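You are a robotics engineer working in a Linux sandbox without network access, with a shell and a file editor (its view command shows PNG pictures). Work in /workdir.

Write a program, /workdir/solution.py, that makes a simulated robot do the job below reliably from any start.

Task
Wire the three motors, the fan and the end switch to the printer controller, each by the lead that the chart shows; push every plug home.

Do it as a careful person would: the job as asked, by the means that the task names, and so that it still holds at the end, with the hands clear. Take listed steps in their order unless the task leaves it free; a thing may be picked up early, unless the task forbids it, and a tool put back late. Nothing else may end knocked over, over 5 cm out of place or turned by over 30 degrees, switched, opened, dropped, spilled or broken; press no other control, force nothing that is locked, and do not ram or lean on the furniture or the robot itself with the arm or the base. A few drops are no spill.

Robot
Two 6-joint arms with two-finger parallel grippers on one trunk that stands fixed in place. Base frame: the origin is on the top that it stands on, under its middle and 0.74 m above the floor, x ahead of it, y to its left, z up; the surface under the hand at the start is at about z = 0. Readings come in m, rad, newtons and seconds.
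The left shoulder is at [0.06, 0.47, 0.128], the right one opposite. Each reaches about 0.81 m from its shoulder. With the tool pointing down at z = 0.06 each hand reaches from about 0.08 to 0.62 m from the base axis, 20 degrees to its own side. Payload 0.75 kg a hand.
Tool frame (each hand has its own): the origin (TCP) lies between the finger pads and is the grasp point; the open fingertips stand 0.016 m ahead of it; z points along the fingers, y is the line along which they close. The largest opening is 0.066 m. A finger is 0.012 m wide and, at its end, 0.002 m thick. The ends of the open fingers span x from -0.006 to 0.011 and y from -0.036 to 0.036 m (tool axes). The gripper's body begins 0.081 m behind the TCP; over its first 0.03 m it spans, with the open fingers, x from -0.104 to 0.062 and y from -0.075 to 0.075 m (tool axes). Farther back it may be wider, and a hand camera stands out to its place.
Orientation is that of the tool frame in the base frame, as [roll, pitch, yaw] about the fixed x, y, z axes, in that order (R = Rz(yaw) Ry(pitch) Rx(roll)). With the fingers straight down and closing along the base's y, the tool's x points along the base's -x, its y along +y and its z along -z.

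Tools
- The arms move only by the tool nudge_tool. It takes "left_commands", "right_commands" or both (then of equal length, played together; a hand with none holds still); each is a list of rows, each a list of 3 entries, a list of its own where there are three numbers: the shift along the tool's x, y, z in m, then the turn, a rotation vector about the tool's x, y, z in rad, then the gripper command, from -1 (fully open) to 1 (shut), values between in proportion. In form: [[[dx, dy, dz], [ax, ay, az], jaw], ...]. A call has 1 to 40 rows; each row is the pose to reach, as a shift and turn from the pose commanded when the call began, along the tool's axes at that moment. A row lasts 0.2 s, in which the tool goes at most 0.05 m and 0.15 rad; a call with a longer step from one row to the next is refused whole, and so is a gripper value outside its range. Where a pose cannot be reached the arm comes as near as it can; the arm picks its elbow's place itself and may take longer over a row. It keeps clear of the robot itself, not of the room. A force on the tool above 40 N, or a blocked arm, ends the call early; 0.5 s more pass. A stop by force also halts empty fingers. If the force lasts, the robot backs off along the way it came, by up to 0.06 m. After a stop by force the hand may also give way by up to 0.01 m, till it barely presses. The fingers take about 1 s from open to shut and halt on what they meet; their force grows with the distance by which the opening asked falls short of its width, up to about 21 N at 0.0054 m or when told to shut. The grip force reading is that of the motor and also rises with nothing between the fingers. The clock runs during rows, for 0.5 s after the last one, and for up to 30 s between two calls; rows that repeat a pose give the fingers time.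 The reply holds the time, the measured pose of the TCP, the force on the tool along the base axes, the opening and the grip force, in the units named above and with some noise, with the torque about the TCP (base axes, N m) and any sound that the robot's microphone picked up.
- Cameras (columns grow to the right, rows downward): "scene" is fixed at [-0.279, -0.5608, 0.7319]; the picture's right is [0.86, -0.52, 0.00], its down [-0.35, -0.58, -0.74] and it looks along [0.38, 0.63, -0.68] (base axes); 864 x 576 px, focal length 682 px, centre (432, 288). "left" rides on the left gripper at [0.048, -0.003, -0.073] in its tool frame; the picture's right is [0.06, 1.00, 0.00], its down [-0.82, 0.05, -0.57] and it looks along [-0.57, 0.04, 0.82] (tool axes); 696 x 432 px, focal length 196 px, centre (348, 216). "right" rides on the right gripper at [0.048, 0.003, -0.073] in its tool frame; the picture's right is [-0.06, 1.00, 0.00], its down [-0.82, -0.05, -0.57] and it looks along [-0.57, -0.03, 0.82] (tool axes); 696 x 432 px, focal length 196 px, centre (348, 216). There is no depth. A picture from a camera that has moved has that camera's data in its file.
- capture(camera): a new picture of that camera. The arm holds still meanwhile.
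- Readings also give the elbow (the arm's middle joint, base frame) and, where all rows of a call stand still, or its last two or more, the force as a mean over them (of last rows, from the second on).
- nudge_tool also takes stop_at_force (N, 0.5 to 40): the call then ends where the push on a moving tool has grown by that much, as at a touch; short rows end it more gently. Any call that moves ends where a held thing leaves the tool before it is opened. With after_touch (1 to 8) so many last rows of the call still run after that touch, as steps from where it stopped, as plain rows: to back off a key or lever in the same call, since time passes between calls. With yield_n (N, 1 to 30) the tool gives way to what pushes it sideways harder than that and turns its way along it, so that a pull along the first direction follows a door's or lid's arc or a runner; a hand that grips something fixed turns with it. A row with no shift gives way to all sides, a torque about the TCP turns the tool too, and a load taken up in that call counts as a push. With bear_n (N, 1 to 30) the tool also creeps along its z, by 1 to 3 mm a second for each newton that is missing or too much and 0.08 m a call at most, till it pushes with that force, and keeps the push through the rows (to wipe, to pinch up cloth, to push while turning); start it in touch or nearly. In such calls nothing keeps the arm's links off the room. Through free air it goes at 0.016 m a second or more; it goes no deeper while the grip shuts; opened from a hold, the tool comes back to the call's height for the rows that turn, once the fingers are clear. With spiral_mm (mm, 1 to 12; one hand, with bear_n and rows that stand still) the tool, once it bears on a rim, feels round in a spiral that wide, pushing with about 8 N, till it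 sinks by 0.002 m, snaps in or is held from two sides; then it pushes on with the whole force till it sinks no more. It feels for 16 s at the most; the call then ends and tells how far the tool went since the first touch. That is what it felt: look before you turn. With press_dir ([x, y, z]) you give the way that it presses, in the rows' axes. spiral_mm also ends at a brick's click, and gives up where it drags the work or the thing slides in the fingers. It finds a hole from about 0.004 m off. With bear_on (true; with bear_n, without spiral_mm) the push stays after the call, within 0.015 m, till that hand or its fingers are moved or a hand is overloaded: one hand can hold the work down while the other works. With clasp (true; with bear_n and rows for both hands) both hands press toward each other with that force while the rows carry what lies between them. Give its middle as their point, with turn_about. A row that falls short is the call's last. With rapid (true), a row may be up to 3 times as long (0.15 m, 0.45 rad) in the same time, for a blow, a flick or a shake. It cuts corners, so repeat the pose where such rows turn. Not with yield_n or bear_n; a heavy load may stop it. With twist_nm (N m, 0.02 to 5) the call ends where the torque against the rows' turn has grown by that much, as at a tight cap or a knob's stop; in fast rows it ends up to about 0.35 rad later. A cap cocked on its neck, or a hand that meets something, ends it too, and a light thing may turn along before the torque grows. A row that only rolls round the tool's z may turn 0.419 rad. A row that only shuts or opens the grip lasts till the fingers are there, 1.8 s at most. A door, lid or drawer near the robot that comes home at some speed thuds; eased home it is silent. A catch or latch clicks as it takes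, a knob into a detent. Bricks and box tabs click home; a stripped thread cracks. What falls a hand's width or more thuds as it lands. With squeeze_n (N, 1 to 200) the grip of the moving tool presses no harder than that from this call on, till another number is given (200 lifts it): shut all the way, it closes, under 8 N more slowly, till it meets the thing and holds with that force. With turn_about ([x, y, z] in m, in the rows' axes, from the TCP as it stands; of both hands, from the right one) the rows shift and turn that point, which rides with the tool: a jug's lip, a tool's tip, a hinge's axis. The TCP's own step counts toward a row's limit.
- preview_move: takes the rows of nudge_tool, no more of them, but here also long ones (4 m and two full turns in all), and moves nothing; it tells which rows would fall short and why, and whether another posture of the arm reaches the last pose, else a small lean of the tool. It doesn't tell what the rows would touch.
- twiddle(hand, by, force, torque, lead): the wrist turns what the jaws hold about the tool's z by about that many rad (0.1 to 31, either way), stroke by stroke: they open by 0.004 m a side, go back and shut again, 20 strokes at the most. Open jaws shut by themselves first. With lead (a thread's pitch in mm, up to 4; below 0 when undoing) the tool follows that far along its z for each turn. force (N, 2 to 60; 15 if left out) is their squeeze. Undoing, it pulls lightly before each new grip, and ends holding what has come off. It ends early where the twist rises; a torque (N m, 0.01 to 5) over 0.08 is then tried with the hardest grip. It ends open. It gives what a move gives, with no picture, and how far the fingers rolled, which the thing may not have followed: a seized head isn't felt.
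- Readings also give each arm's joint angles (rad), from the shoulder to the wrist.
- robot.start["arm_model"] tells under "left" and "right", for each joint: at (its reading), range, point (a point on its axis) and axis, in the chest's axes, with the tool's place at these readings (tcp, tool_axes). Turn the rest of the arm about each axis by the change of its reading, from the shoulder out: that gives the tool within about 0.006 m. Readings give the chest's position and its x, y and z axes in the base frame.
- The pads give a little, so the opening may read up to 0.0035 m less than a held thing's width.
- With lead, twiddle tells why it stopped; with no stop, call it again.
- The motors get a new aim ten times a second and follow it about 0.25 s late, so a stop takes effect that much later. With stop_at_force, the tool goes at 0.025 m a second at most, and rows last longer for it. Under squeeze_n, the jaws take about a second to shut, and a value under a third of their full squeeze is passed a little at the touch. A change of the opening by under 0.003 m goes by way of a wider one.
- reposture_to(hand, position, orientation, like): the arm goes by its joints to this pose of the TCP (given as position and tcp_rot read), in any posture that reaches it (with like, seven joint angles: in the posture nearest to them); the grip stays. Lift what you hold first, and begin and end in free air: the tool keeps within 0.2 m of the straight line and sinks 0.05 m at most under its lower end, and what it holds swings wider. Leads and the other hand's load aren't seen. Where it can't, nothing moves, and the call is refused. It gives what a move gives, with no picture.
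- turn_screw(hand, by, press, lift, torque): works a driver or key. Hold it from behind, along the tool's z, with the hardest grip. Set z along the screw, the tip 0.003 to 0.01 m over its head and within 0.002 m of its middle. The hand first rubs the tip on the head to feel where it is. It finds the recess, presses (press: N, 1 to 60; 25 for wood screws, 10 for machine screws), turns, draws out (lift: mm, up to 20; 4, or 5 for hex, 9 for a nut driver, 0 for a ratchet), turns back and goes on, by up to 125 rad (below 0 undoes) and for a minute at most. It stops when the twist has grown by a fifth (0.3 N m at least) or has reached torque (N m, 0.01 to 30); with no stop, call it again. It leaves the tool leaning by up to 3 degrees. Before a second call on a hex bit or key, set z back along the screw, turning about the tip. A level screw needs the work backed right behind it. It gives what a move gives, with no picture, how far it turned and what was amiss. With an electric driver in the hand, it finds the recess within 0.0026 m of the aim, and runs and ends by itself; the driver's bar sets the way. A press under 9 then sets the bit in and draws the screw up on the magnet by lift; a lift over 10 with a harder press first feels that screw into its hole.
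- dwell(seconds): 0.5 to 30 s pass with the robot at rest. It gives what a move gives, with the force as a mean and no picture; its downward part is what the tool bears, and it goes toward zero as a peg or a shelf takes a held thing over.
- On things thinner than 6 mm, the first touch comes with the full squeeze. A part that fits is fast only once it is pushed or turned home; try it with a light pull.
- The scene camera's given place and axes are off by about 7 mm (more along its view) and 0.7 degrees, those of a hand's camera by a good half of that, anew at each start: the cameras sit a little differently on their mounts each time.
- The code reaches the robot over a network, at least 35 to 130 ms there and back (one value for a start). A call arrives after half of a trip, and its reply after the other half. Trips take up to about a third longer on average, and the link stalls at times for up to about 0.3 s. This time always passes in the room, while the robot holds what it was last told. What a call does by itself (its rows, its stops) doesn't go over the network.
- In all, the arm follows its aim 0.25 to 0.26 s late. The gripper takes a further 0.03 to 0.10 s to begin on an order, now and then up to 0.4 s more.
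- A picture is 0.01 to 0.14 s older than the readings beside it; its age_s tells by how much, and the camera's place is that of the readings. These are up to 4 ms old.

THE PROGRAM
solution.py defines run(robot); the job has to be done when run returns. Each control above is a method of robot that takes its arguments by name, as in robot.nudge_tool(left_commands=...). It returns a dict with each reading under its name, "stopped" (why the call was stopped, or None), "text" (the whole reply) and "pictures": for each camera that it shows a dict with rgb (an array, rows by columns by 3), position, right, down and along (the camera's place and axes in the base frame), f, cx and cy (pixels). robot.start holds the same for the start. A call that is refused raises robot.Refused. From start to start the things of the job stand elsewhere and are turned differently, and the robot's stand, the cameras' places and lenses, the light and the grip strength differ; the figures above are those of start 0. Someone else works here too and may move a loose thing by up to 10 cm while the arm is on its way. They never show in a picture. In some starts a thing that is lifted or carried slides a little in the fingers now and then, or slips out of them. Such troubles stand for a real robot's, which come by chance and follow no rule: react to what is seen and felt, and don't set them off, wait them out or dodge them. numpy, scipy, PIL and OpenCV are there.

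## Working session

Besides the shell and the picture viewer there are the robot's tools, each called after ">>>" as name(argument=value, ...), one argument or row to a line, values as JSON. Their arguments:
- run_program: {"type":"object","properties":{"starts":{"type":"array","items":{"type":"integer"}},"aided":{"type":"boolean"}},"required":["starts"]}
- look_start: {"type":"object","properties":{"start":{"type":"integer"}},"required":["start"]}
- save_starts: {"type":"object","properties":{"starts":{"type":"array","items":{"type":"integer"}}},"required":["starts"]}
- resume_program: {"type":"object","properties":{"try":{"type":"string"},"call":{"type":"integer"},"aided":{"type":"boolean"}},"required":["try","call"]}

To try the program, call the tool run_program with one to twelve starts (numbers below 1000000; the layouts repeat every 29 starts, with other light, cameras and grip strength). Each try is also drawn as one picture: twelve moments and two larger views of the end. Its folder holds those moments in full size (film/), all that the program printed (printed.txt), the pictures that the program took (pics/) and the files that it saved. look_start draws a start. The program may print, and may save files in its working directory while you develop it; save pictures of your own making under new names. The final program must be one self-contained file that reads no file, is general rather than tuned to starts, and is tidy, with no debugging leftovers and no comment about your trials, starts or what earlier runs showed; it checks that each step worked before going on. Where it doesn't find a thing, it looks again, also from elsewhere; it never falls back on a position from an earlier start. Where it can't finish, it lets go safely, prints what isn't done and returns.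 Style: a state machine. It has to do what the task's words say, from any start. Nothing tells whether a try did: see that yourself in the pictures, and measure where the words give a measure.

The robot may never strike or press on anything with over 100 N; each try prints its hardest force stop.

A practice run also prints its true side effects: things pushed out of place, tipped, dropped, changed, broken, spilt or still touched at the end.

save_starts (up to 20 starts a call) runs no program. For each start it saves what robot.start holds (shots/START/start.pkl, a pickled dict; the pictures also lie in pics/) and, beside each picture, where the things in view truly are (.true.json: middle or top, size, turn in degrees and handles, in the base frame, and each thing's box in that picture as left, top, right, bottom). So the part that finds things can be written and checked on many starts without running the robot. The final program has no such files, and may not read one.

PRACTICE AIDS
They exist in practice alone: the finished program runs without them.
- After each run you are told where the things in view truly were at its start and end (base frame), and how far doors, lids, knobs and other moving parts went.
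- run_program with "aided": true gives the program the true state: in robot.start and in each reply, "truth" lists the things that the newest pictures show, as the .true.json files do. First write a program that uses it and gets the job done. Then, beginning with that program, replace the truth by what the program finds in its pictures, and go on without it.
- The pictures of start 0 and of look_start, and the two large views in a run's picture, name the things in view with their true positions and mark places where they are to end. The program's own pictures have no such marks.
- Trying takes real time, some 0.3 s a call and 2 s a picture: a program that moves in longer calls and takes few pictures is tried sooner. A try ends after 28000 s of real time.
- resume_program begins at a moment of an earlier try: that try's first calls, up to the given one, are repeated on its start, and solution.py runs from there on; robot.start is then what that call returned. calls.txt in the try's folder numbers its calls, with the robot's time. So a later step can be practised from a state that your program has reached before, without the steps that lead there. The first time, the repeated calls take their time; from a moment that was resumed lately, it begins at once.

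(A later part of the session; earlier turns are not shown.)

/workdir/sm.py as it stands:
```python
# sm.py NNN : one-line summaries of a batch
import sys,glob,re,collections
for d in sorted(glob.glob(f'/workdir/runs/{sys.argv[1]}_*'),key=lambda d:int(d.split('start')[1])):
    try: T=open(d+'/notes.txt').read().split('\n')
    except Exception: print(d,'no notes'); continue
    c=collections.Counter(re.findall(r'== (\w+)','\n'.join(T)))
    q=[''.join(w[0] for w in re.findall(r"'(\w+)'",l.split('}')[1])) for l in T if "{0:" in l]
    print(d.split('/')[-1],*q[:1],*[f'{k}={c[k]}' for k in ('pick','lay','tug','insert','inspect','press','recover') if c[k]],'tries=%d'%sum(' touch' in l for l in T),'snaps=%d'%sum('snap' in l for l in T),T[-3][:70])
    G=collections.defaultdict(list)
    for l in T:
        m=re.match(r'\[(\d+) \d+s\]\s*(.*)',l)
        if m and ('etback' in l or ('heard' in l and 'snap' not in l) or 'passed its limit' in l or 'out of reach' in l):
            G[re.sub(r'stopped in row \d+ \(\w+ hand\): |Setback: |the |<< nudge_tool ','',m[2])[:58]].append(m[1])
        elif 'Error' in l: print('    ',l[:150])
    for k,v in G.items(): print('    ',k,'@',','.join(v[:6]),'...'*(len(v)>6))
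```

```bash
cd /workdir && ls && wc -l src/*.py dev.py && cat mk.sh && python sm.py 022
```

```text
__pycache__
an1.py
an10.py
an2.py
an3.py
an4.py
an5.py
an6.py
an7.py
an8.pkl
an8.py
an9.py
body.py
ch.py
dbg1.py
dbg2.py
det0.py
det1.py
dev.py
exp1.py
exp2.py
exp3.py
exp4.py
exp_meet.py
exp_resume.py
fit0.py
fl.sh
fs.sh
geo.py
ins.py
lg.py
lib.py
ln.py
meet.py
miss.py
mk.sh
mkres.py
mont.py
notes.txt
nt.sh
oe.py
oe2.py
oe_019_start17.pkl
oe_021_start47.pkl
off.py
old
pics
plan_t.py
pv.py
rc.py
runs
shots
sm.py
solution.py
src
st.py
start0
t1.py
tg.py
top.py
tr.py
v
xlib.py
  122 src/a_base.py
  386 src/b_vision.py
  314 src/c_arm.py
  149 src/d_table.py
  734 src/e_task.py
   38 dev.py
 1743 total
cd /workdir && cat src/[a-e]_*.py dev.py > solution.py && python -m py_compile solution.py && wc -l solution.py
022_start29 rpygbrygbp pick=21 lay=10 tug=2 insert=14 inspect=20 recover=2 tries=14 snaps=13 [1053 1268s] All five leads are plugged in.
     ['heard: pop, pop'] @ 291 
     ['heard: pop'] @ 469 
     right hand can't get to [0.168 0.037 0.118] @ 606 
     left hand was stopped: held thing left tool; commanded pos @ 610 
022_start30 rypgbrygbp pick=12 lay=2 insert=10 inspect=10 tries=10 snaps=10 [522 602s] All five leads are plugged in.
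022_start32 rpygbrygbp pick=13 lay=3 insert=10 inspect=10 tries=10 snaps=10 [552 658s] All five leads are plugged in.
022_start33 rypgbrygbp pick=13 lay=3 tug=1 insert=10 inspect=10 tries=11 snaps=10 [542 637s] All five leads are plugged in.
022_start35 rypgbrygbp pick=13 lay=4 tug=1 insert=10 inspect=10 tries=10 snaps=10 [554 651s] All five leads are plugged in.
022_start36 ypgrbrygbp pick=10 lay=1 tug=1 insert=10 inspect=10 tries=10 snaps=10 [509 568s] All five leads are plugged in.
022_start37 rypgbrygbp pick=13 lay=4 tug=1 insert=10 inspect=10 tries=10 snaps=10 [578 690s] All five leads are plugged in.
022_start38 rpygbrygbp pick=12 lay=2 insert=10 inspect=10 tries=10 snaps=10 [526 583s] All five leads are plugged in.
022_start41 rypgbrygbp pick=11 lay=1 insert=10 inspect=10 tries=10 snaps=10 [509 610s] All five leads are plugged in.
022_start45 rpygbrygbp pick=11 lay=2 tug=1 insert=10 inspect=10 tries=10 snaps=10 [552 630s] All five leads are plugged in.
022_start46 rypgbrygbp pick=17 lay=8 tug=1 insert=11 inspect=10 tries=10 snaps=10 [694 793s] All five leads are plugged in.
022_start48 rypgbrygbp pick=13 lay=3 insert=10 inspect=10 tries=10 snaps=10 [541 614s] All five leads are plugged in.
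```

```bash
cd /workdir && cat src/e_task.py
```

```text
# ---------------------------------------------------------------- the job

CRUISE = 0.10
HOVER = 0.045 * UP
TETHER = 0.33
ATTEMPTS, ROUNDS, SETBACKS = 10, 4, 40

# Headings in degrees and distances from the lead's other end at which to try a plug that won't lie well.
LAYS = [(10, 0.28), (75, 0.22), (-60, 0.18), (105, 0.3), (-30, 0.14), (45, 0.17), (-85, 0.26)]

# What the opening reads with the fingers shut on something.
ON_CABLE, ON_EDGE, ON_SIDES, ON_CORNERS = (0.00025, 0.0085), (0.009, 0.013), (0.013, 0.0168), (0.0168, 0.0195)

# Hand poses as (x, y to the hand's own side, z, yaw to its own side, tilt), angles in degrees.
PARK = (0.22, 0.36, 0.2, 0, -8)
SURVEY_POSES = [(0.22, 0.13, 0.12, -12, 45), (0.25, 0.0, 0.09, 40, 45), (0.24, -0.01, 0.15, 20, 30),
                (0.16, 0.1, 0.08, -40, 0), (0.22, 0.22, 0.08, 10, 20)]
CHART_POSES = [(0.36, 0.06, 0.28, -10, 30), (0.25, 0.02, 0.2, 0, 55), (0.27, 0.12, 0.22, -10, 60),
               (0.26, -0.04, 0.24, -10, 40)]
SCAN_POSES = [(0.22, 0.15, 0.2, 0, -8), (0.24, 0.36, 0.2, 0, -8), (0.25, 0.02, 0.16, 0, -5),
              (0.44, 0.52, 0.22, 0, -12), (0.2, 0.2, 0.2, 0, -35), (0.25, 0.25, 0.12, 0, 5)]


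class Fence(collections.namedtuple("Fence", "y side")):
    """A line that a plug must be taken across before another lead's loop closes it in."""

    def is_behind(self, pose):
        return self.side * (pose.p[1] - self.y) > 0


def hand_pose(hand, x, y, z, yaw, tilt):
    return Pose([x, SIDE[hand] * y, z], attitude(SIDE[hand] * yaw * DEG, tilt * DEG))


def grasp_pose(plug, tilt=20, backward=False, shift=0.0, high=False):
    """The tool's pose for holding a plug that lies flat at this place."""
    facing = yawed(plug.yaw + backward * np.pi)
    point = np.array([*plug.p[:2], 0.0175 + 0.0025 * abs(tilt) / 20 + 0.0035 * high])
    point += facing[:, 0] * (0.002 - 0.005 * tilt / 20) + yawed(plug.yaw)[:, 0] * shift
    return Pose(point, facing @ attitude(0.0, tilt * DEG))


def grasp_in_air(plug, shift=0.0):
    """The tool's pose for holding a plug, however that is turned."""
    flat = lying(0.0, 0.0, 0.0)
    return plug @ flat.inverse() @ grasp_pose(flat, shift=shift)


def upward(pose):
    """The way up along the faces of the fingers."""
    up = UP - pose.R[2, 1] * pose.R[:, 1]
    return up / np.linalg.norm(up)


def is_near(pose, other, distance, angle):
    return np.abs(pose.to(other) / np.repeat([distance, angle], 3)).max() < 1


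class Job:
    """The state machine. Each state is a method that returns the next state."""

    def __init__(self, robot):
        self.robot = robot
        self.arms = {hand: Arm(robot, hand) for hand in HANDS}
        self.survey = Survey(self.arms)
        self.table = Table(self.survey)
        self.wiring, self.order, self.fences = {}, [], {}
        self.attempts, self.presses, self.doubts = (collections.Counter() for _ in range(3))
        self.refused, self.unsure, self.suspects = [], [], {}
        self.arm = self.arms["left"]
        self.colour = self.plug = self.target = self.held = self.place = self.failed = None
        self.tether, self.stuck, self.lays, self.pops = TETHER, 0, 0, 0
        self.swells, self.trials = dict.fromkeys(HANDS, SWELL), itertools.cycle(LAYS)
        self.awry = self.checked = False

    def run(self):
        state, setbacks = self.find_sockets, 0
        while state and setbacks < SETBACKS:
            print("==", state.__name__, [self.colour], self.target, self.arm and self.arm.hand)  # dbg
            try:
                state = state()
            except (Setback, self.robot.Refused) as setback:
                print("Setback:", setback)
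                self.failed, state, setbacks = state, self.recover, setbacks + 1
        self.finish()

    # ------------------------------------------------------------ moving

    def go(self, goal, height=CRUISE, arm=None, **options):
        """Takes a hand, the working one unless another is named, over everything to a pose."""
        arm = arm or self.arm
        way = arm.way(goal, height)
        if not arm.can_pass(*way):
            if arm is self.arm and self.held is not None:
                raise Setback(f"the {arm.hand} hand has no way to {np.round(goal.p, 3)}")
            print("unwind")  # dbg
            arm.rise(0.15)
            arm.unwind(hand_pose(arm.hand, *PARK))
            way = arm.way(goal, height)
        self.move(*way, arm=arm, **options)

    def move(self, *goals, arm=None, **options):
        arm = arm or self.arm
        if not arm.move(*goals, **options):
            raise Setback(f"the {arm.hand} hand was stopped: {arm.reply['stopped'] or 'out of reach'}")

    def park(self, arm):
        self.go(hand_pose(arm.hand, *PARK), 0.15, arm, pace=0.045)

    def use(self, hand):
        """Makes this the working hand, once the other one is out of its way."""
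        other = self.arms[OTHER[hand]]
        if not is_near(other.pose, hand_pose(other.hand, *PARK), 0.05, 0.3):
            self.park(other)
        self.arm = self.arms[hand]

    def look_from(self, hand, pose):
        """A picture from this pose of a hand, or from as far as it gets."""
        self.use(hand)
        try:
            self.go(hand_pose(hand, *pose), pace=0.045, opening=OPEN)
        except Setback as setback:
            print("Looking from short of the place:", setback)
        return self.arm.look()

    def let_go(self):
        self.arm.heading[:] = 0.0
        self.held = None
        self.table.forget()
        self.arm.move(self.arm.pose, free=False)
        self.arm.grip(0.026)

    # ------------------------------------------------------------ what is known

    def holds(self, *ways):
        return any(low < self.arm.width <= high for low, high in ways)

    def heard(self, sound):
        """How often a plug's catch has been heard to snap in, or to pop open."""
        return sum(arm.heard[sound] for arm in self.arms.values())

    def sockets(self, colour):
        return [index for index in self.wiring if self.wiring[index] == colour]

    def open_sockets(self, colour):
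        return [index for index in self.sockets(colour) if index not in self.table.seated]

    def anchors(self):
        """Where the lead in hand is plugged in already."""
        return [self.table.home(index).p for index, colour in self.table.seated.items() if colour == self.colour]

    def nose_at(self, socket, depth, y=0.0, z=0.0):
        """The tool's pose that puts the held plug's nose this deep into a socket."""
        return socket.nudged([depth - BODY[0] - NOSE, y, z]) @ self.held.inverse()

    def nose_in(self, socket):
        """Where the held plug's nose is in a socket's frame."""
        return (socket.inverse() @ self.arm.pose @ self.held)([BODY[0] + NOSE, 0.0, 0.0])

    def hands_at(self, index):
        """The hands that reach a socket, the nearer one first."""
        pose = Pose(self.survey.mouths[index] + [-0.02, 0.0, 0.03], attitude(0.0, 20 * DEG))
        hands = HANDS[::1 if pose.p[1] > 0 else -1]
        return [hand for hand in hands if hand == hands[0] or self.arms[hand].reaches(pose, 0.04)]

    def was_refused(self, point):
        return any(np.linalg.norm((point - other)[:2]) < 0.01 for other in self.refused)

    # ------------------------------------------------------------ states: getting to know the place

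    def find_sockets(self):
        seen = set()
        for hand in HANDS:
            for pose in SURVEY_POSES:
                view = self.look_from(hand, pose)
                seen |= set(self.survey.sight(hand, view, 2 if self.survey.sightings else 6))
        if len(seen) < 8:
            self.survey = self.table.survey = Survey(self.arms)
            raise Setback("the row of sockets wasn't found")
        return self.read_chart

    def read_chart(self):
        for pose, hand in itertools.product(CHART_POSES, HANDS[::-1]):
            colours = read_chart(self.look_from(hand, pose), self.survey.row.p[0] + 0.115)
            if colours:
                self.wiring = {index: colours[CHART_ROWS.index(port)] for index, (_, port, _) in enumerate(SOCKETS)}
                return self.plan
        raise Setback("the chart couldn't be read")

    def plan(self):
        """Orders the leads so that few are plugged in across one that still waits, least of all if it has far to go."""
        for hand in HANDS[::-1]:
            self.table.note(self.look_from(hand, SCAN_POSES[0]))
        lies, spans = {}, {}
        for colour in HUES:
            ys = self.table.points[self.table.cable(colour)][:, 1]
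            lies[colour] = np.median(ys) if len(ys) else 0.0
            spans[colour] = np.sort(self.survey.mouths[self.sockets(colour), 1])

        def harm(first, later):
            low, high = np.clip(spans[first] + [-0.03, 0.03] - lies[later], -0.06, 0.06)
            return (high - low) * np.abs(spans[later] - lies[later]).max() ** 2

        self.order = min(itertools.permutations(HUES),
                         key=lambda order: sum(itertools.starmap(harm, itertools.combinations(order, 2))))
        for first, later in itertools.combinations(self.order, 2):
            side = np.sign(spans[later].mean() - lies[later])
            edge, goal = np.max(side * spans[first]) + 0.04, np.max(side * spans[later])
            if harm(first, later) > 0 and side * lies[later] < -0.03 and edge < 0.03 and goal > 0.1:
                self.fences[later] = Fence(side * edge, side)
        print(self.wiring, list(self.order), lies, self.fences)  # dbg
        return self.choose

    # ------------------------------------------------------------ states: taking a plug

    def choose(self):
        """Finds the next lead's loose plugs and decides which goes where."""
        if self.heard("pop") > self.pops:
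            self.unsure, self.pops = sorted(self.table.seated), self.heard("pop")
        waiting = [colour for colour in self.order
                   if self.open_sockets(colour) and self.attempts[colour] < ATTEMPTS * ROUNDS]
        if not (waiting or self.unsure or self.checked):
            self.unsure, self.checked = sorted(self.wiring)[::int(SIDE[self.arm.hand])], True
        if self.unsure:
            return self.inspect
        if self.suspects and self.heard("snap") - self.pops < len(self.table.seated):
            return self.press
        if not waiting:
            return None
        waiting.sort(key=lambda colour: self.attempts[colour] // ATTEMPTS)
        self.colour, self.checked = [*self.fences, *waiting][0], False
        self.attempts[self.colour] += 1
        sockets = self.open_sockets(self.colour)
        plugs = sorted(self.locate(len(sockets)), key=lambda plug: -plug.pose.p[1])
        print("plugs", self.colour, plugs, [''.join(s.part[:2] + 'X' * int(s.crowded) + '^' * int(s.high) + ' ' for s in self.table.spots(p)) for p in plugs])  # dbg
        if sum(plug.score > 0.55 for plug in plugs) < len(sockets):
            self.unsure = [index for index in sockets if self.doubts[index] > 0]
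            self.doubts.subtract(self.unsure)
            if self.unsure:
                return self.inspect
        if plugs and self.survey.mouths[sockets, 1].mean() < np.mean([plug.pose.p[1] for plug in plugs]):
            plugs, sockets = plugs[::-1], sockets[::-1]
        fence = self.fences.get(self.colour)
        if fence and (self.attempts[self.colour] > 3 or plugs and fence.is_behind(plugs[0].pose)):
            del self.fences[self.colour]
            self.stuck = self.lays = 0
            return self.choose
        pairs = list(zip(plugs, sockets))[::-1 if self.lays // 4 % 2 else 1]
        self.stuck += 1
        for self.plug, self.target in pairs if self.stuck > 2 else pairs[:1]:
            if self.grasps(self.plug):
                return self.pick
        self.plug, self.target = pairs[0] if pairs else (None, sockets[0])
        return self.tug

    def locate(self, count):
        """Looks over the table till it has a good view of so many loose plugs of the lead."""
        cable = self.table.points[self.table.cable(self.colour)]
        middle = np.median(cable, 0) if len(cable) else np.zeros(3)
        if self.place:
            middle, self.place = self.place.p, None
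        spots = list(itertools.product(HANDS, SCAN_POSES))
        while spots and sum(plug.score > 0.55 for plug in self.table.loose(self.colour)) < count:
            spot = min(spots, key=lambda spot: np.linalg.norm((hand_pose(spot[0], *spot[1]).p - middle)[:2])
                       + 0.1 * (SCAN_POSES.index(spot[1]) > 2) + 0.05 * (spot[0] != self.arm.hand))
            spots.remove(spot)
            self.table.note(self.look_from(*spot))
            if len(spots) < 8 and len(self.table.loose(self.colour)) >= count:
                break
        return self.table.loose(self.colour)[:count]

    def grasps(self, plug, hands=HANDS):
        """The ways to take a plug, as (hand, pose, spot), the best first."""
        ways, takers = [], self.hands_at(self.target)
        part, pickers = ("nose", [OTHER[hand] for hand in takers]) if plug.on_edge else ("body", takers)
        spots = [spot for spot in self.table.spots(plug)
                 if (self.stuck > 3 or not spot.crowded) and not self.was_refused(plug.pose([spot.shift, 0.0, 0.0]))]
        for spot, hand, backward, tilt in itertools.product(spots, hands, (False, True), (20, 10, 0, -15)):
            arm, pose = self.arms[hand], grasp_pose(plug.pose, tilt, backward, spot.shift, spot.high)
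            if self.table.clears(pose) and arm.reaches(pose) and arm.reaches(pose.moved(0.07 * UP), 0.01):
                direct = hand in pickers and spot.part == part and not backward
                cost = ((not direct) * (3 + 3 * list(PARTS).index(spot.part)) + 2 * backward + 20 * spot.crowded
                        + abs(tilt - (-15 if spot.part == "nose" and direct else
                                      20 if spot.part == "body" and not spot.high else 8)) / 20
                        + 3.5 * (abs(arm.facing(pose)) > 200 * DEG) - SIDE[hand] * plug.pose.p[1])
                ways.append((cost, hand, pose, spot))
        return [way[1:] for way in sorted(ways, key=lambda way: way[0])]

    def hover(self, ways):
        """Takes a hand to above the first of these grasps that it can get to. Returns that grasp's pose or None."""
        for hand, pose, *_ in itertools.islice(ways, 40):
            self.use(hand)
            above = pose.moved(HOVER)
            way = self.arm.way(above, 0.0 if is_near(self.arm.pose, above, 0.04, 0.5) else CRUISE)
            if self.arm.can_pass(*way, pose.moved(-0.004 * UP)):
                self.move(*way, pace=0.04, opening=0.025)
                return pose
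        return None

    def can_close_at(self, pose):
        return self.arm.can_pass(pose.moved(0.016 * upward(pose)), pose.moved(-0.004 * upward(pose)))

    def line_up(self):
        """Brings a hand over the chosen plug, looking at it anew from there. Returns the pose and spot or None."""
< truncated lines 307-442 >
            self.go(above(0.06), 0.0, taker, opening=0.027)
            for height in (0.045, 0.024):
                self.move(above(height), arm=taker)
                fit = find_pinched(taker.look(), self.colour, plug, 2, self.swells[taker.hand])
                print("offered", fit and (plug.to(fit.pose) * np.repeat([1e3, 1 / DEG], 3), fit.share))  # dbg
                if fit is None or fit.share < 0.4:
                    raise Setback("the plug isn't seen in the other hand")
                plug = fit.pose
            for height in (0.016, 0.004, 0.0):
                self.move(above(height), arm=taker, pace=0.015, stop_at_force=30)
            taker.grip(0.0, 2)
            print("width", taker.width, taker.force, giver.force)  # dbg
            if not ON_SIDES[0] < taker.width <= ON_SIDES[1]:
                raise Setback("the other hand didn't get the plug by its sides")
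            self.arm, self.held, idle = taker, taker.pose.inverse() @ plug, giver
        finally:
            idle.grip(0.026)
            self.move(idle.pose.nudged([0.0, 0.0, -0.05]), arm=idle, pace=0.015)
            self.park(idle)
        fit = self.see_held([0.002, 0.002, 0.002, 0.02, 0.1, 0.05], self.swells[taker.hand])[1]
        return self.carry if fit and self.holds(ON_SIDES) and self.fits_socket() else self.lay

    def tug(self):
        """Takes the lead by its cable, to draw a plug that can't be taken out into the open."""
        anchors, cable = self.anchors(), self.table.points[self.table.cable(self.colour)]
        if not len(cable):
            raise Setback(f"the {self.colour} lead isn't seen")
        if self.plug:
            end, goal = self.plug.pose.p, self.plug.pose([-0.035, 0.0, 0.0])
        else:
            end = goal = cable[np.argmax(np.linalg.norm(cable - (anchors[0] if anchors else np.zeros(3)), axis=1))]

        def ways(hands, middle):
            for point, yaw in self.table.cable_holds(self.colour, middle):
                if not self.was_refused(point) and all(np.linalg.norm(point - anchor) > 0.1 for anchor in anchors):
                    poses = [grasp_pose(lying(*point[:2], facing), tilt).moved(-0.0008 * UP)
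                             for facing in sorted((wrap(yaw), wrap(yaw + np.pi)), key=abs) for tilt in (0, -15, 20)]
                    yield from [(hand, pose) for hand in hands for pose in poses
                                if self.table.clears(pose) and self.arms[hand].reaches(pose)][:3]

        aimed = self.hover(ways(sorted(HANDS, key=lambda hand: hand not in self.hands_at(self.target)), goal))
        if aimed is None:
            self.refused = []
            raise Setback(f"the {self.colour} lead can't be taken anywhere")
        self.table.note(self.arm.look())
        pose = next((pose for _, pose in itertools.islice(ways([self.arm.hand], aimed.p), 9)
                     if is_near(aimed, pose, 0.02, 0.6) and self.can_close_at(pose)), None)
        self.refused.append(aimed.p)
        if pose is None:
            return self.choose
        self.close_on(pose, 0.02, LIGHT_SQUEEZE)
        if not self.holds(ON_CABLE):
            raise Setback("the fingers didn't close on the cable")
        yaw = self.arm.facing(pose)
        yaw += np.pi * ((end - pose.p) @ yawed(yaw)[:, 0] < 0)
        reach = np.clip(np.linalg.norm((end - pose.p)[:2]), 0.03, 0.08)
        self.held = self.arm.pose.inverse() @ lying(*(pose.p + reach * yawed(yaw)[:, 0])[:2], yaw)
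        self.awry, self.tether = False, max([0.22] + [np.linalg.norm(pose.p - anchor) for anchor in anchors])
        self.draw_out(0.035, yaw)
        return self.lay

    # ------------------------------------------------------------ states: putting a plug down

    def places(self):
        """Where the held plug might lie: within the other hand's reach if that must take it on or help to
        turn it, and differently each time if its cable keeps it from lying well."""
        hand, anchors, heading = self.arm.hand, self.anchors(), 0.0
        y = SIDE[hand] * np.clip(SIDE[hand] * self.arm.pose.p[1], 0.0, 0.25)
        fence = self.fences.get(self.colour)
        if fence:
            places = self.table.free_places(self.colour, [0.16, fence.y + 0.03 * fence.side], fence.side * 25 * DEG)
            return filter(fence.is_behind, places)
        if hand not in self.hands_at(self.target) or self.awry and self.holds(ON_EDGE) and self.lays % 3 < 2:
            y = -SIDE[hand] * (0.04 + 0.025 * min(self.lays, 2))
        elif self.awry or self.lays > 1:
            goal, (heading, distance) = self.survey.mouths[self.target, 1], next(self.trials)
            side = np.sign(goal - self.survey.mouths[self.sockets(self.colour), 1].mean())
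            y = anchors[0][1] + side * distance if anchors else goal + side * (distance - 0.25)
            heading *= side * DEG
        return self.table.free_places(self.colour, [0.18, y], heading)

    def lay(self):
        """Lays the plug down in a free place, from where a hand can take it on to its socket."""
        arm, takers, anchors, tried = self.arm, self.hands_at(self.target), self.anchors(), 0
        for place in self.places():
            pose = place.moved((0.0015 + 0.003 * self.awry) * UP) @ self.held.inverse()
            pose.p[2] = max(pose.p[2], 0.018)
            if (all(np.linalg.norm(place.p - anchor) < self.tether for anchor in anchors) and self.table.clears(pose)
                    and arm.reaches(pose, 0.015)
                    and any(self.arms[hand].reaches(grasp_pose(place), 0.055) for hand in takers)):
                if arm.can_pass(*arm.way(pose.moved(HOVER), CRUISE), pose):
                    break
                tried += 1
                if tried > 20:
                    raise Setback("there is no way to a free place")
        else:
            raise Setback("there is no free place for the plug")
        print("lay at", place.p, place.yaw / DEG, "AWRY" * self.awry)  # dbg
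        self.go(pose.moved(HOVER))
        self.move(pose.moved(0.008 * UP), pace=0.015)
        arm.move(pose, free=False, stop_at_force=8)
        print("down", arm.pose.to(pose)[:3] * 1e3, arm.force, arm.width)  # dbg
        self.let_go()
        self.arm.rise(0.09)
        self.place, self.lays = place, self.lays + 1
        return self.choose

    # ------------------------------------------------------------ states: plugging in

    def carry(self):
        socket = self.survey.socket(self.target)
        self.go(self.nose_at(socket, -0.04).moved(0.025 * UP), 0.09, pace=0.025)
        print("carried", self.arm.force, self.arm.width)  # dbg
        if not self.holds(ON_SIDES):
            raise Setback("the plug has slipped")
        self.survey.sight(self.arm.hand, self.arm.look())
        return self.insert

    def insert(self):
        """Sights the plug and the socket together, sets the nose into the mouth and pushes it home."""
        arm, width = self.arm, MOUTH_WIDTH[SOCKETS[self.target][1]]
        gauge = [0.0006, 0.0005, 0.0006, 0.01, 0.03, 0.02], self.swells[arm.hand]
        for offset in (0.0, 0.0014, -0.0014, 0.0028, -0.0028):
            socket = self.survey.socket(self.target)
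            self.move(self.nose_at(socket, -0.026), pace=0.015)
            self.move(self.nose_at(socket, -0.018))
            view, fit = self.see_held(*gauge)
            if fit is None or not self.holds(ON_SIDES):
                raise Setback("the plug has slipped")
            if not self.fits_socket():
                break
            fit = fit_socket(view, socket, width, 0.0005)
            print("socket", socket.to(fit.pose)[:3] * 1e3, fit.share)  # dbg
            socket = (fit.pose if fit.share > 0.5 else socket).moved(offset * UP)
            self.doubts[self.target] = 2
            self.enter(socket, -0.009)
            if self.nose_in(socket)[0] < -0.0013:
                self.sweep(socket)
                self.enter(socket, -0.004)
            if (self.push_home(socket, range(4, 26, 3))
                    or self.see_held(*gauge)[1] and self.nose_in(socket)[0] > NOSE - 0.001):
                return self.release
            self.move(self.nose_at(socket, -0.006, *self.nose_in(socket)[1:]), pace=0.005, free=False)
        self.move(self.nose_at(socket, -0.04))
        return self.lay

    def enter(self, socket, start):
        """Brings the nose straight up to the mouth from this depth."""
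        for _ in range(3):
            for depth in np.linspace(start, -0.002, 3):
                self.move(self.nose_at(socket, depth))
            print(" aim", self.nose_in(socket) * 1e3)  # dbg
            if np.abs(self.nose_in(socket)[1:]).max() < 0.0008:
                break
        self.move(self.nose_at(socket, 0.002), free=False)
        print(" touch", self.nose_in(socket) * 1e3, self.arm.force)  # dbg

    def sweep(self, socket):
        """Comes down before the mouth from above, to get a cable that hangs across it under the plug."""
        print("sweep")  # dbg
        corners = [(-0.014, 0.0), (-0.014, 0.018), (-0.002, 0.018), (-0.002, -0.006), (-0.003, 0.0)]
        self.move(*(self.nose_at(socket, depth, 0.0, z) for depth, z in corners), pace=0.005, free=False)

    def push_home(self, socket, forces):
        """Pushes ever harder till the catch is heard, and then on to the bottom. Returns whether it was heard."""
        def push(force):
            depth, y, z = self.nose_in(socket)
            done = self.arm.move(self.nose_at(socket, max(depth, 0.001) + 0.001, 0.7 * y, 0.7 * z), free=False,
                                 lead=[self.arm.give(force * socket.R[:, 0], socket.p)])
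            print(" push", force, self.nose_in(socket) * 1e3, self.arm.force)  # dbg
            return done and np.abs(self.nose_in(socket)[1:]).max() < 0.005

        snaps = self.heard("snap")
        for force in forces:
            on_course = push(force)
            if self.heard("snap") > snaps:
                self.table.seated[self.target] = self.colour
                push(max(force, 16))
                return True
            if not on_course:
                break
        return False

    def release(self):
        """Lets go of the plug in its socket and looks at how it sits."""
        self.let_go()
        pose = self.arm.pose
        self.unsure, self.lays = [self.target], 0
        self.move(pose.moved([-0.004, 0.0, 0.02]), pose.moved([-0.01, 0.0, 0.05]))
        seat = find_seated(self.arm.look(), self.colour, self.table.home(self.target))
        if seat and self.target in self.table.seated:
            self.unsure = []
        return self.choose

    # ------------------------------------------------------------ states: checking

    def look_at_socket(self, index):
        """Makes this socket the target and looks at it. Returns the pose of the plug in it, or None."""
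        self.target, self.colour = index, self.wiring[index]
        home, hands = self.table.home(index), self.hands_at(index)
        hand = self.arm.hand if self.arm.hand in hands else hands[0]
        self.suspects.pop(index, None)
        self.use(hand)
        for yaw in (0, 25):
            pose = grasp_pose(home).moved([-0.01, 0.0, 0.075, 0.0, 0.0, SIDE[hand] * yaw * DEG])
            self.go(pose, pose.p[2], pace=0.045, opening=0.04)
            seat = find_seated(self.arm.look(), self.colour, home)
            if seat:
                return seat
        self.table.seated.pop(index, None)
        self.table.forget()
        return None

    def inspect(self):
        """Sees whether a socket's plug is there, and suspects it if it may be short of home."""
        index = self.unsure.pop(0)
        seat = self.look_at_socket(index)
        if seat:
            off = self.table.home(index).inverse() @ seat
            short = off.p[0] < -0.0009 or abs(off.yaw) > 5 * DEG or index not in self.table.seated
            if short and self.presses[index] < 3:
                self.suspects[index] = off.p[0]
            self.table.seated[index] = self.colour
        return self.choose

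    def press(self):
        """A catch is open: takes the plug that stands out farthest and pushes it home again."""
        seat = self.look_at_socket(min(self.suspects, key=self.suspects.get))
        if seat is None:
            return self.choose
        self.presses[self.target] += 1
        self.unsure = [self.target]
        pose = grasp_pose(seat).moved((SOCKET_Z - BODY[2]) * UP)
        self.move(pose.moved(0.03 * UP), opening=0.025)
        self.close_on(pose, 0.025)
        if not self.holds(ON_SIDES):
            raise Setback("the fingers didn't close on the plug alone")
        self.held = self.arm.pose.inverse() @ seat
        self.push_home(self.survey.socket(self.target), range(7, 20, 3))
        return self.release

    # ------------------------------------------------------------ states: ending

    def recover(self):
        """Puts down what is held and lifts the hand clear."""
        arm = self.arm
        if self.held is not None and arm.width > ON_CABLE[0]:
            depth, *aside = self.nose_in(self.survey.socket(self.target))
            if depth > 0.002 and np.hypot(*aside) < 0.005:
                return self.release
            if self.failed not in (self.lay, self.recover):
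                arm.move(arm.pose.moved([-0.02 * (self.failed == self.insert), 0.0, 0.0]))
                self.awry = not self.holds(ON_SIDES, ON_CABLE)
                return self.lay
            if self.failed == self.lay:
                self.lower()
        self.let_go()
        self.arm.rise(CRUISE)
        if not self.survey.sightings:
            return self.find_sockets
        return self.choose if self.order else self.plan if self.wiring else self.read_chart

    def lower(self):
        """Lowers what is held to the table, right there or in front of the devices."""
        pose = self.arm.pose
        if self.table.among_devices(pose.p + [0.05, 0.0, 0.0]):
            pose.p[0] = self.survey.row.p[0] - 0.05
        self.arm.move(pose, Pose([*pose.p[:2], 0.025], pose.R), pace=0.015, free=False, stop_at_force=12)

    def finish(self):
        """Takes the hands clear and tells what is left undone."""
        try:
            if self.held is not None:
                self.lower()
                self.let_go()
            for arm in self.arms.values():
                self.park(arm)
        except (Setback, self.robot.Refused) as setback:
            print("The hand couldn't be parked:", setback)
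            self.arm.grip(0.026)
            self.arm.rise(0.15)
        missing = [SOCKETS[index][0] for index in range(len(SOCKETS)) if index not in self.table.seated]
        if missing:
            print("Not plugged in: " + ", ".join(missing))
        elif self.heard("snap") - self.heard("pop") < len(SOCKETS):
            print("All plugs are in their sockets, but not every catch was heard to take.")
        else:
            print("All five leads are plugged in.")


def run(robot):
    Job(robot).run()
```

```bash
cd /workdir && sed -n 305,445p src/e_task.py
```

```text
    def line_up(self):
        """Brings a hand over the chosen plug, looking at it anew from there. Returns the pose and spot or None."""
        for looks_left in (3, 2, 1, 0):
            aimed = self.hover(self.grasps(self.plug))
            if aimed is None:
                break
            self.table.plugs = [other for other in self.table.plugs if other is not self.plug]
            near = [other for other in self.table.note(self.arm.look())
                    if other.colour == self.colour and np.linalg.norm(other.pose.p - self.plug.pose.p) < 0.04]
            if not near:
                print("nothing near")  # dbg
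                self.table.forget()
                break
            before, self.plug = self.plug, min(near, key=lambda other: np.linalg.norm(other.pose.p - self.plug.pose.p))
            print("near", self.plug, ''.join(s.part[:2] + 'X' * int(s.crowded) + '^' * int(s.high) + ' ' for s in self.table.spots(self.plug)))  # dbg
            if looks_left > 1 and self.plug.on_edge != before.on_edge:
                continue
            for _, pose, spot in self.grasps(self.plug, [self.arm.hand]):
                if is_near(aimed, pose, 0.03, 0.7) and self.can_close_at(pose):
                    if not looks_left or is_near(aimed, pose, 0.012, 0.25):
                        return pose, spot
                    break
        self.refused += [self.plug.pose([spot.shift, 0.0, 0.0]) for spot in self.table.spots(self.plug)]
        return None

    def close_on(self, pose, opening, squeeze=FULL_SQUEEZE):
        for height in (0.016, 0.004, 0.0):
            self.move(pose.moved(height * upward(pose)), pace=0.015, opening=opening, free=height > 0, stop_at_force=30)
        print("at", self.arm.pose.to(pose)[:3] * 1e3, self.arm.force)  # dbg
        self.arm.grip(0.0, 2, squeeze)
        print("width", self.arm.width, self.arm.force)  # dbg

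    def roll_with_plug(self, pose, spot):
        """Rolls a grasp to suit a plug that rests on a corner. Returns the grasp and the pose that the plug takes."""
        plug = self.plug
        flat, rolls = lying(*plug.pose.p[:2], plug.pose.yaw), []
        if spot.part == "body" and 13 * DEG < abs(plug.roll) < 58 * DEG:
            rolls = np.sign(plug.roll) * np.minimum(abs(plug.roll) - np.array([0, 10]) * DEG, 40 * DEG)
        backward = pose.R[:, 0] @ flat.R[:, 0] > 0
        for roll, tilt in itertools.product(rolls, (15, 0)):
            rolled = lying(*flat.p[:2], flat.yaw, roll)
            lift = max(0.006 * abs(roll), 0.0035 * spot.high)
            grasp = rolled.nudged([0.0, 0.0, lift]) @ flat.inverse() @ grasp_pose(flat, tilt, backward, spot.shift)
            if self.table.clears(grasp) and self.can_close_at(grasp):
                print("rolled", roll / DEG, tilt)  # dbg
                return grasp, rolled
        flat.p[2] = max(flat.p[2], plug.pose.p[2])
        return pose, flat

    def pick(self):
        """Takes the chosen plug and lifts it."""
        grasp = self.line_up()
        if grasp is None:
            return self.choose
        arm, spot, takers = self.arm, grasp[1], self.hands_at(self.target)
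        pose, expected = self.roll_with_plug(*grasp)
        print("spot", spot.part, "CROWDED" * int(spot.crowded), "facing %.0f" % (arm.facing(pose) / DEG), arm.hand)  # dbg
        self.refused.append(expected([spot.shift, 0.0, 0.0]))
        self.close_on(pose, spot.opening - 0.004 * abs(pose.R[2, 1]))
        if not (self.holds(ON_EDGE, ON_SIDES) or self.holds(ON_CORNERS) and not spot.high
                or self.holds(ON_CABLE) and spot.part != "body"):
            raise Setback("the fingers didn't close on the plug alone")
        self.refused.pop()
        self.held, self.tether = arm.pose.inverse() @ expected, TETHER
        forward, on_body = self.held.R[0, 0] < 0, spot.part == "body"
        ready = forward and on_body and self.see_taken() and (self.fits_socket() or self.take_again())
        self.awry = on_body and not (ready if forward else self.holds(ON_SIDES))
        self.draw_out({"body": 0.012, "boot": 0.035, "nose": 0.0}[spot.part], expected.yaw)
        if self.colour in self.fences:
            return self.lay
        if ready and arm.hand in takers and self.fits_socket():
            return self.carry
        if forward and spot.part == "nose" and self.plug.on_edge and OTHER[arm.hand] in takers:
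            return self.hand_over
        return self.lay

    def see_held(self, spread, swell):
        """Measures how the plug lies in the fingers. Returns the picture and the fit, which is None if it isn't there."""
        view = self.arm.look()
        fit = find_held(view, self.colour, view.tool @ self.held, spread, swell)
        if fit:
            self.held = view.tool.inverse() @ fit.pose
            print("held", self.held.p * 1e3, angle_of(fit.pose.R) / DEG, fit.share, fit.swell)  # dbg
        return view, fit

    def see_taken(self):
        """Measures a plug that still rests on the table; its known height there also gauges the camera's blur."""
        fit = self.see_held([0.003, 0.002, 0.0007, 0.02, 0.06, 0.1], SWELL)[1] if self.holds(ON_SIDES) else None
        if fit:
            self.swells[self.arm.hand] = (fit.swell, 0.03)
        return fit is not None

    def take_again(self):
        """Shifts the grasp to suit a plug that its cable holds askew. Returns whether it is held by its sides."""
        plug = self.arm.pose @ self.held
        pose = grasp_in_air(plug, -0.001)
        pose.p[2] = max(pose.p[2], 0.018)
        if self.table.clears(pose) and self.can_close_at(pose):
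            print("again", self.arm.pose.to(pose) * np.repeat([1e3, 1 / DEG], 3))  # dbg
            self.arm.grip(0.023)
            self.move(pose, pace=0.005, free=False)
            self.arm.grip(0.0, 2)
            self.held = self.arm.pose.inverse() @ plug
        return self.see_taken()

    def draw_out(self, distance, yaw):
        """Lifts what is held, drawing it back first from under whatever lies on its nose."""
        pose, back = self.arm.pose, -distance * yawed(yaw)[:, 0]
        if not (self.table.clears(pose.moved(back))
                and self.arm.can_pass(pose.moved(back + 0.004 * UP), pose.moved(back + 0.05 * UP))):
            back = np.zeros(3)
        self.move(pose.moved(0.004 * UP), pose.moved(back + 0.005 * UP), pose.moved(back + 0.05 * UP), pace=0.012)
        self.stuck = 0

    def fits_socket(self):
        """Whether the plug lies in the fingers so that they can push it home without meeting the device."""
        tool = self.held.inverse()
        tip, lean = tool([0.0, 0.0, 0.016]), np.arctan2(tool.R[0, 2], -tool.R[2, 2])
        print("tip", tip * 1e3, lean / DEG)  # dbg
        return (-0.011 < tip[0] < min(0.0055, 0.002 + 0.035 * lean) and -0.009 < tip[2] < 0.002
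                and -6 * DEG < lean < 42 * DEG)

    def hand_over(self):
        """Holds out a plug that was taken on its edge, so that the other hand can take it by its sides."""
        giver, taker = self.arm, self.arms[OTHER[self.arm.hand]]
        side, idle = SIDE[giver.hand], taker
        slant = turn([0.0, -12 * DEG, 0.0]) @ turn([-side * 48 * DEG, 0.0, 0.0])
        offers = sorted((Pose([0.17, y, 0.1], slant) @ self.held.inverse() for y in np.linspace(-0.08, 0.08, 5)),
                        key=lambda offer: np.linalg.norm(offer.p - giver.pose.p))
        self.go(next((offer for offer in offers if giver.can_pass(*giver.way(offer, 0.09))), offers[0]), 0.09)
        if not self.holds(ON_CABLE, ON_EDGE):
            raise Setback("the plug has slipped")
        plug = (giver.pose @ self.held).nudged([0.0, 0.0, 0.0, side * 90 * DEG, 0.0, 0.0])

        def above(height):
            return grasp_in_air(plug.nudged([0.0, 0.0, height]), -0.003)

        try:
            self.go(above(0.06), 0.0, taker, opening=0.027)
            for height in (0.045, 0.024):
                self.move(above(height), arm=taker)
```

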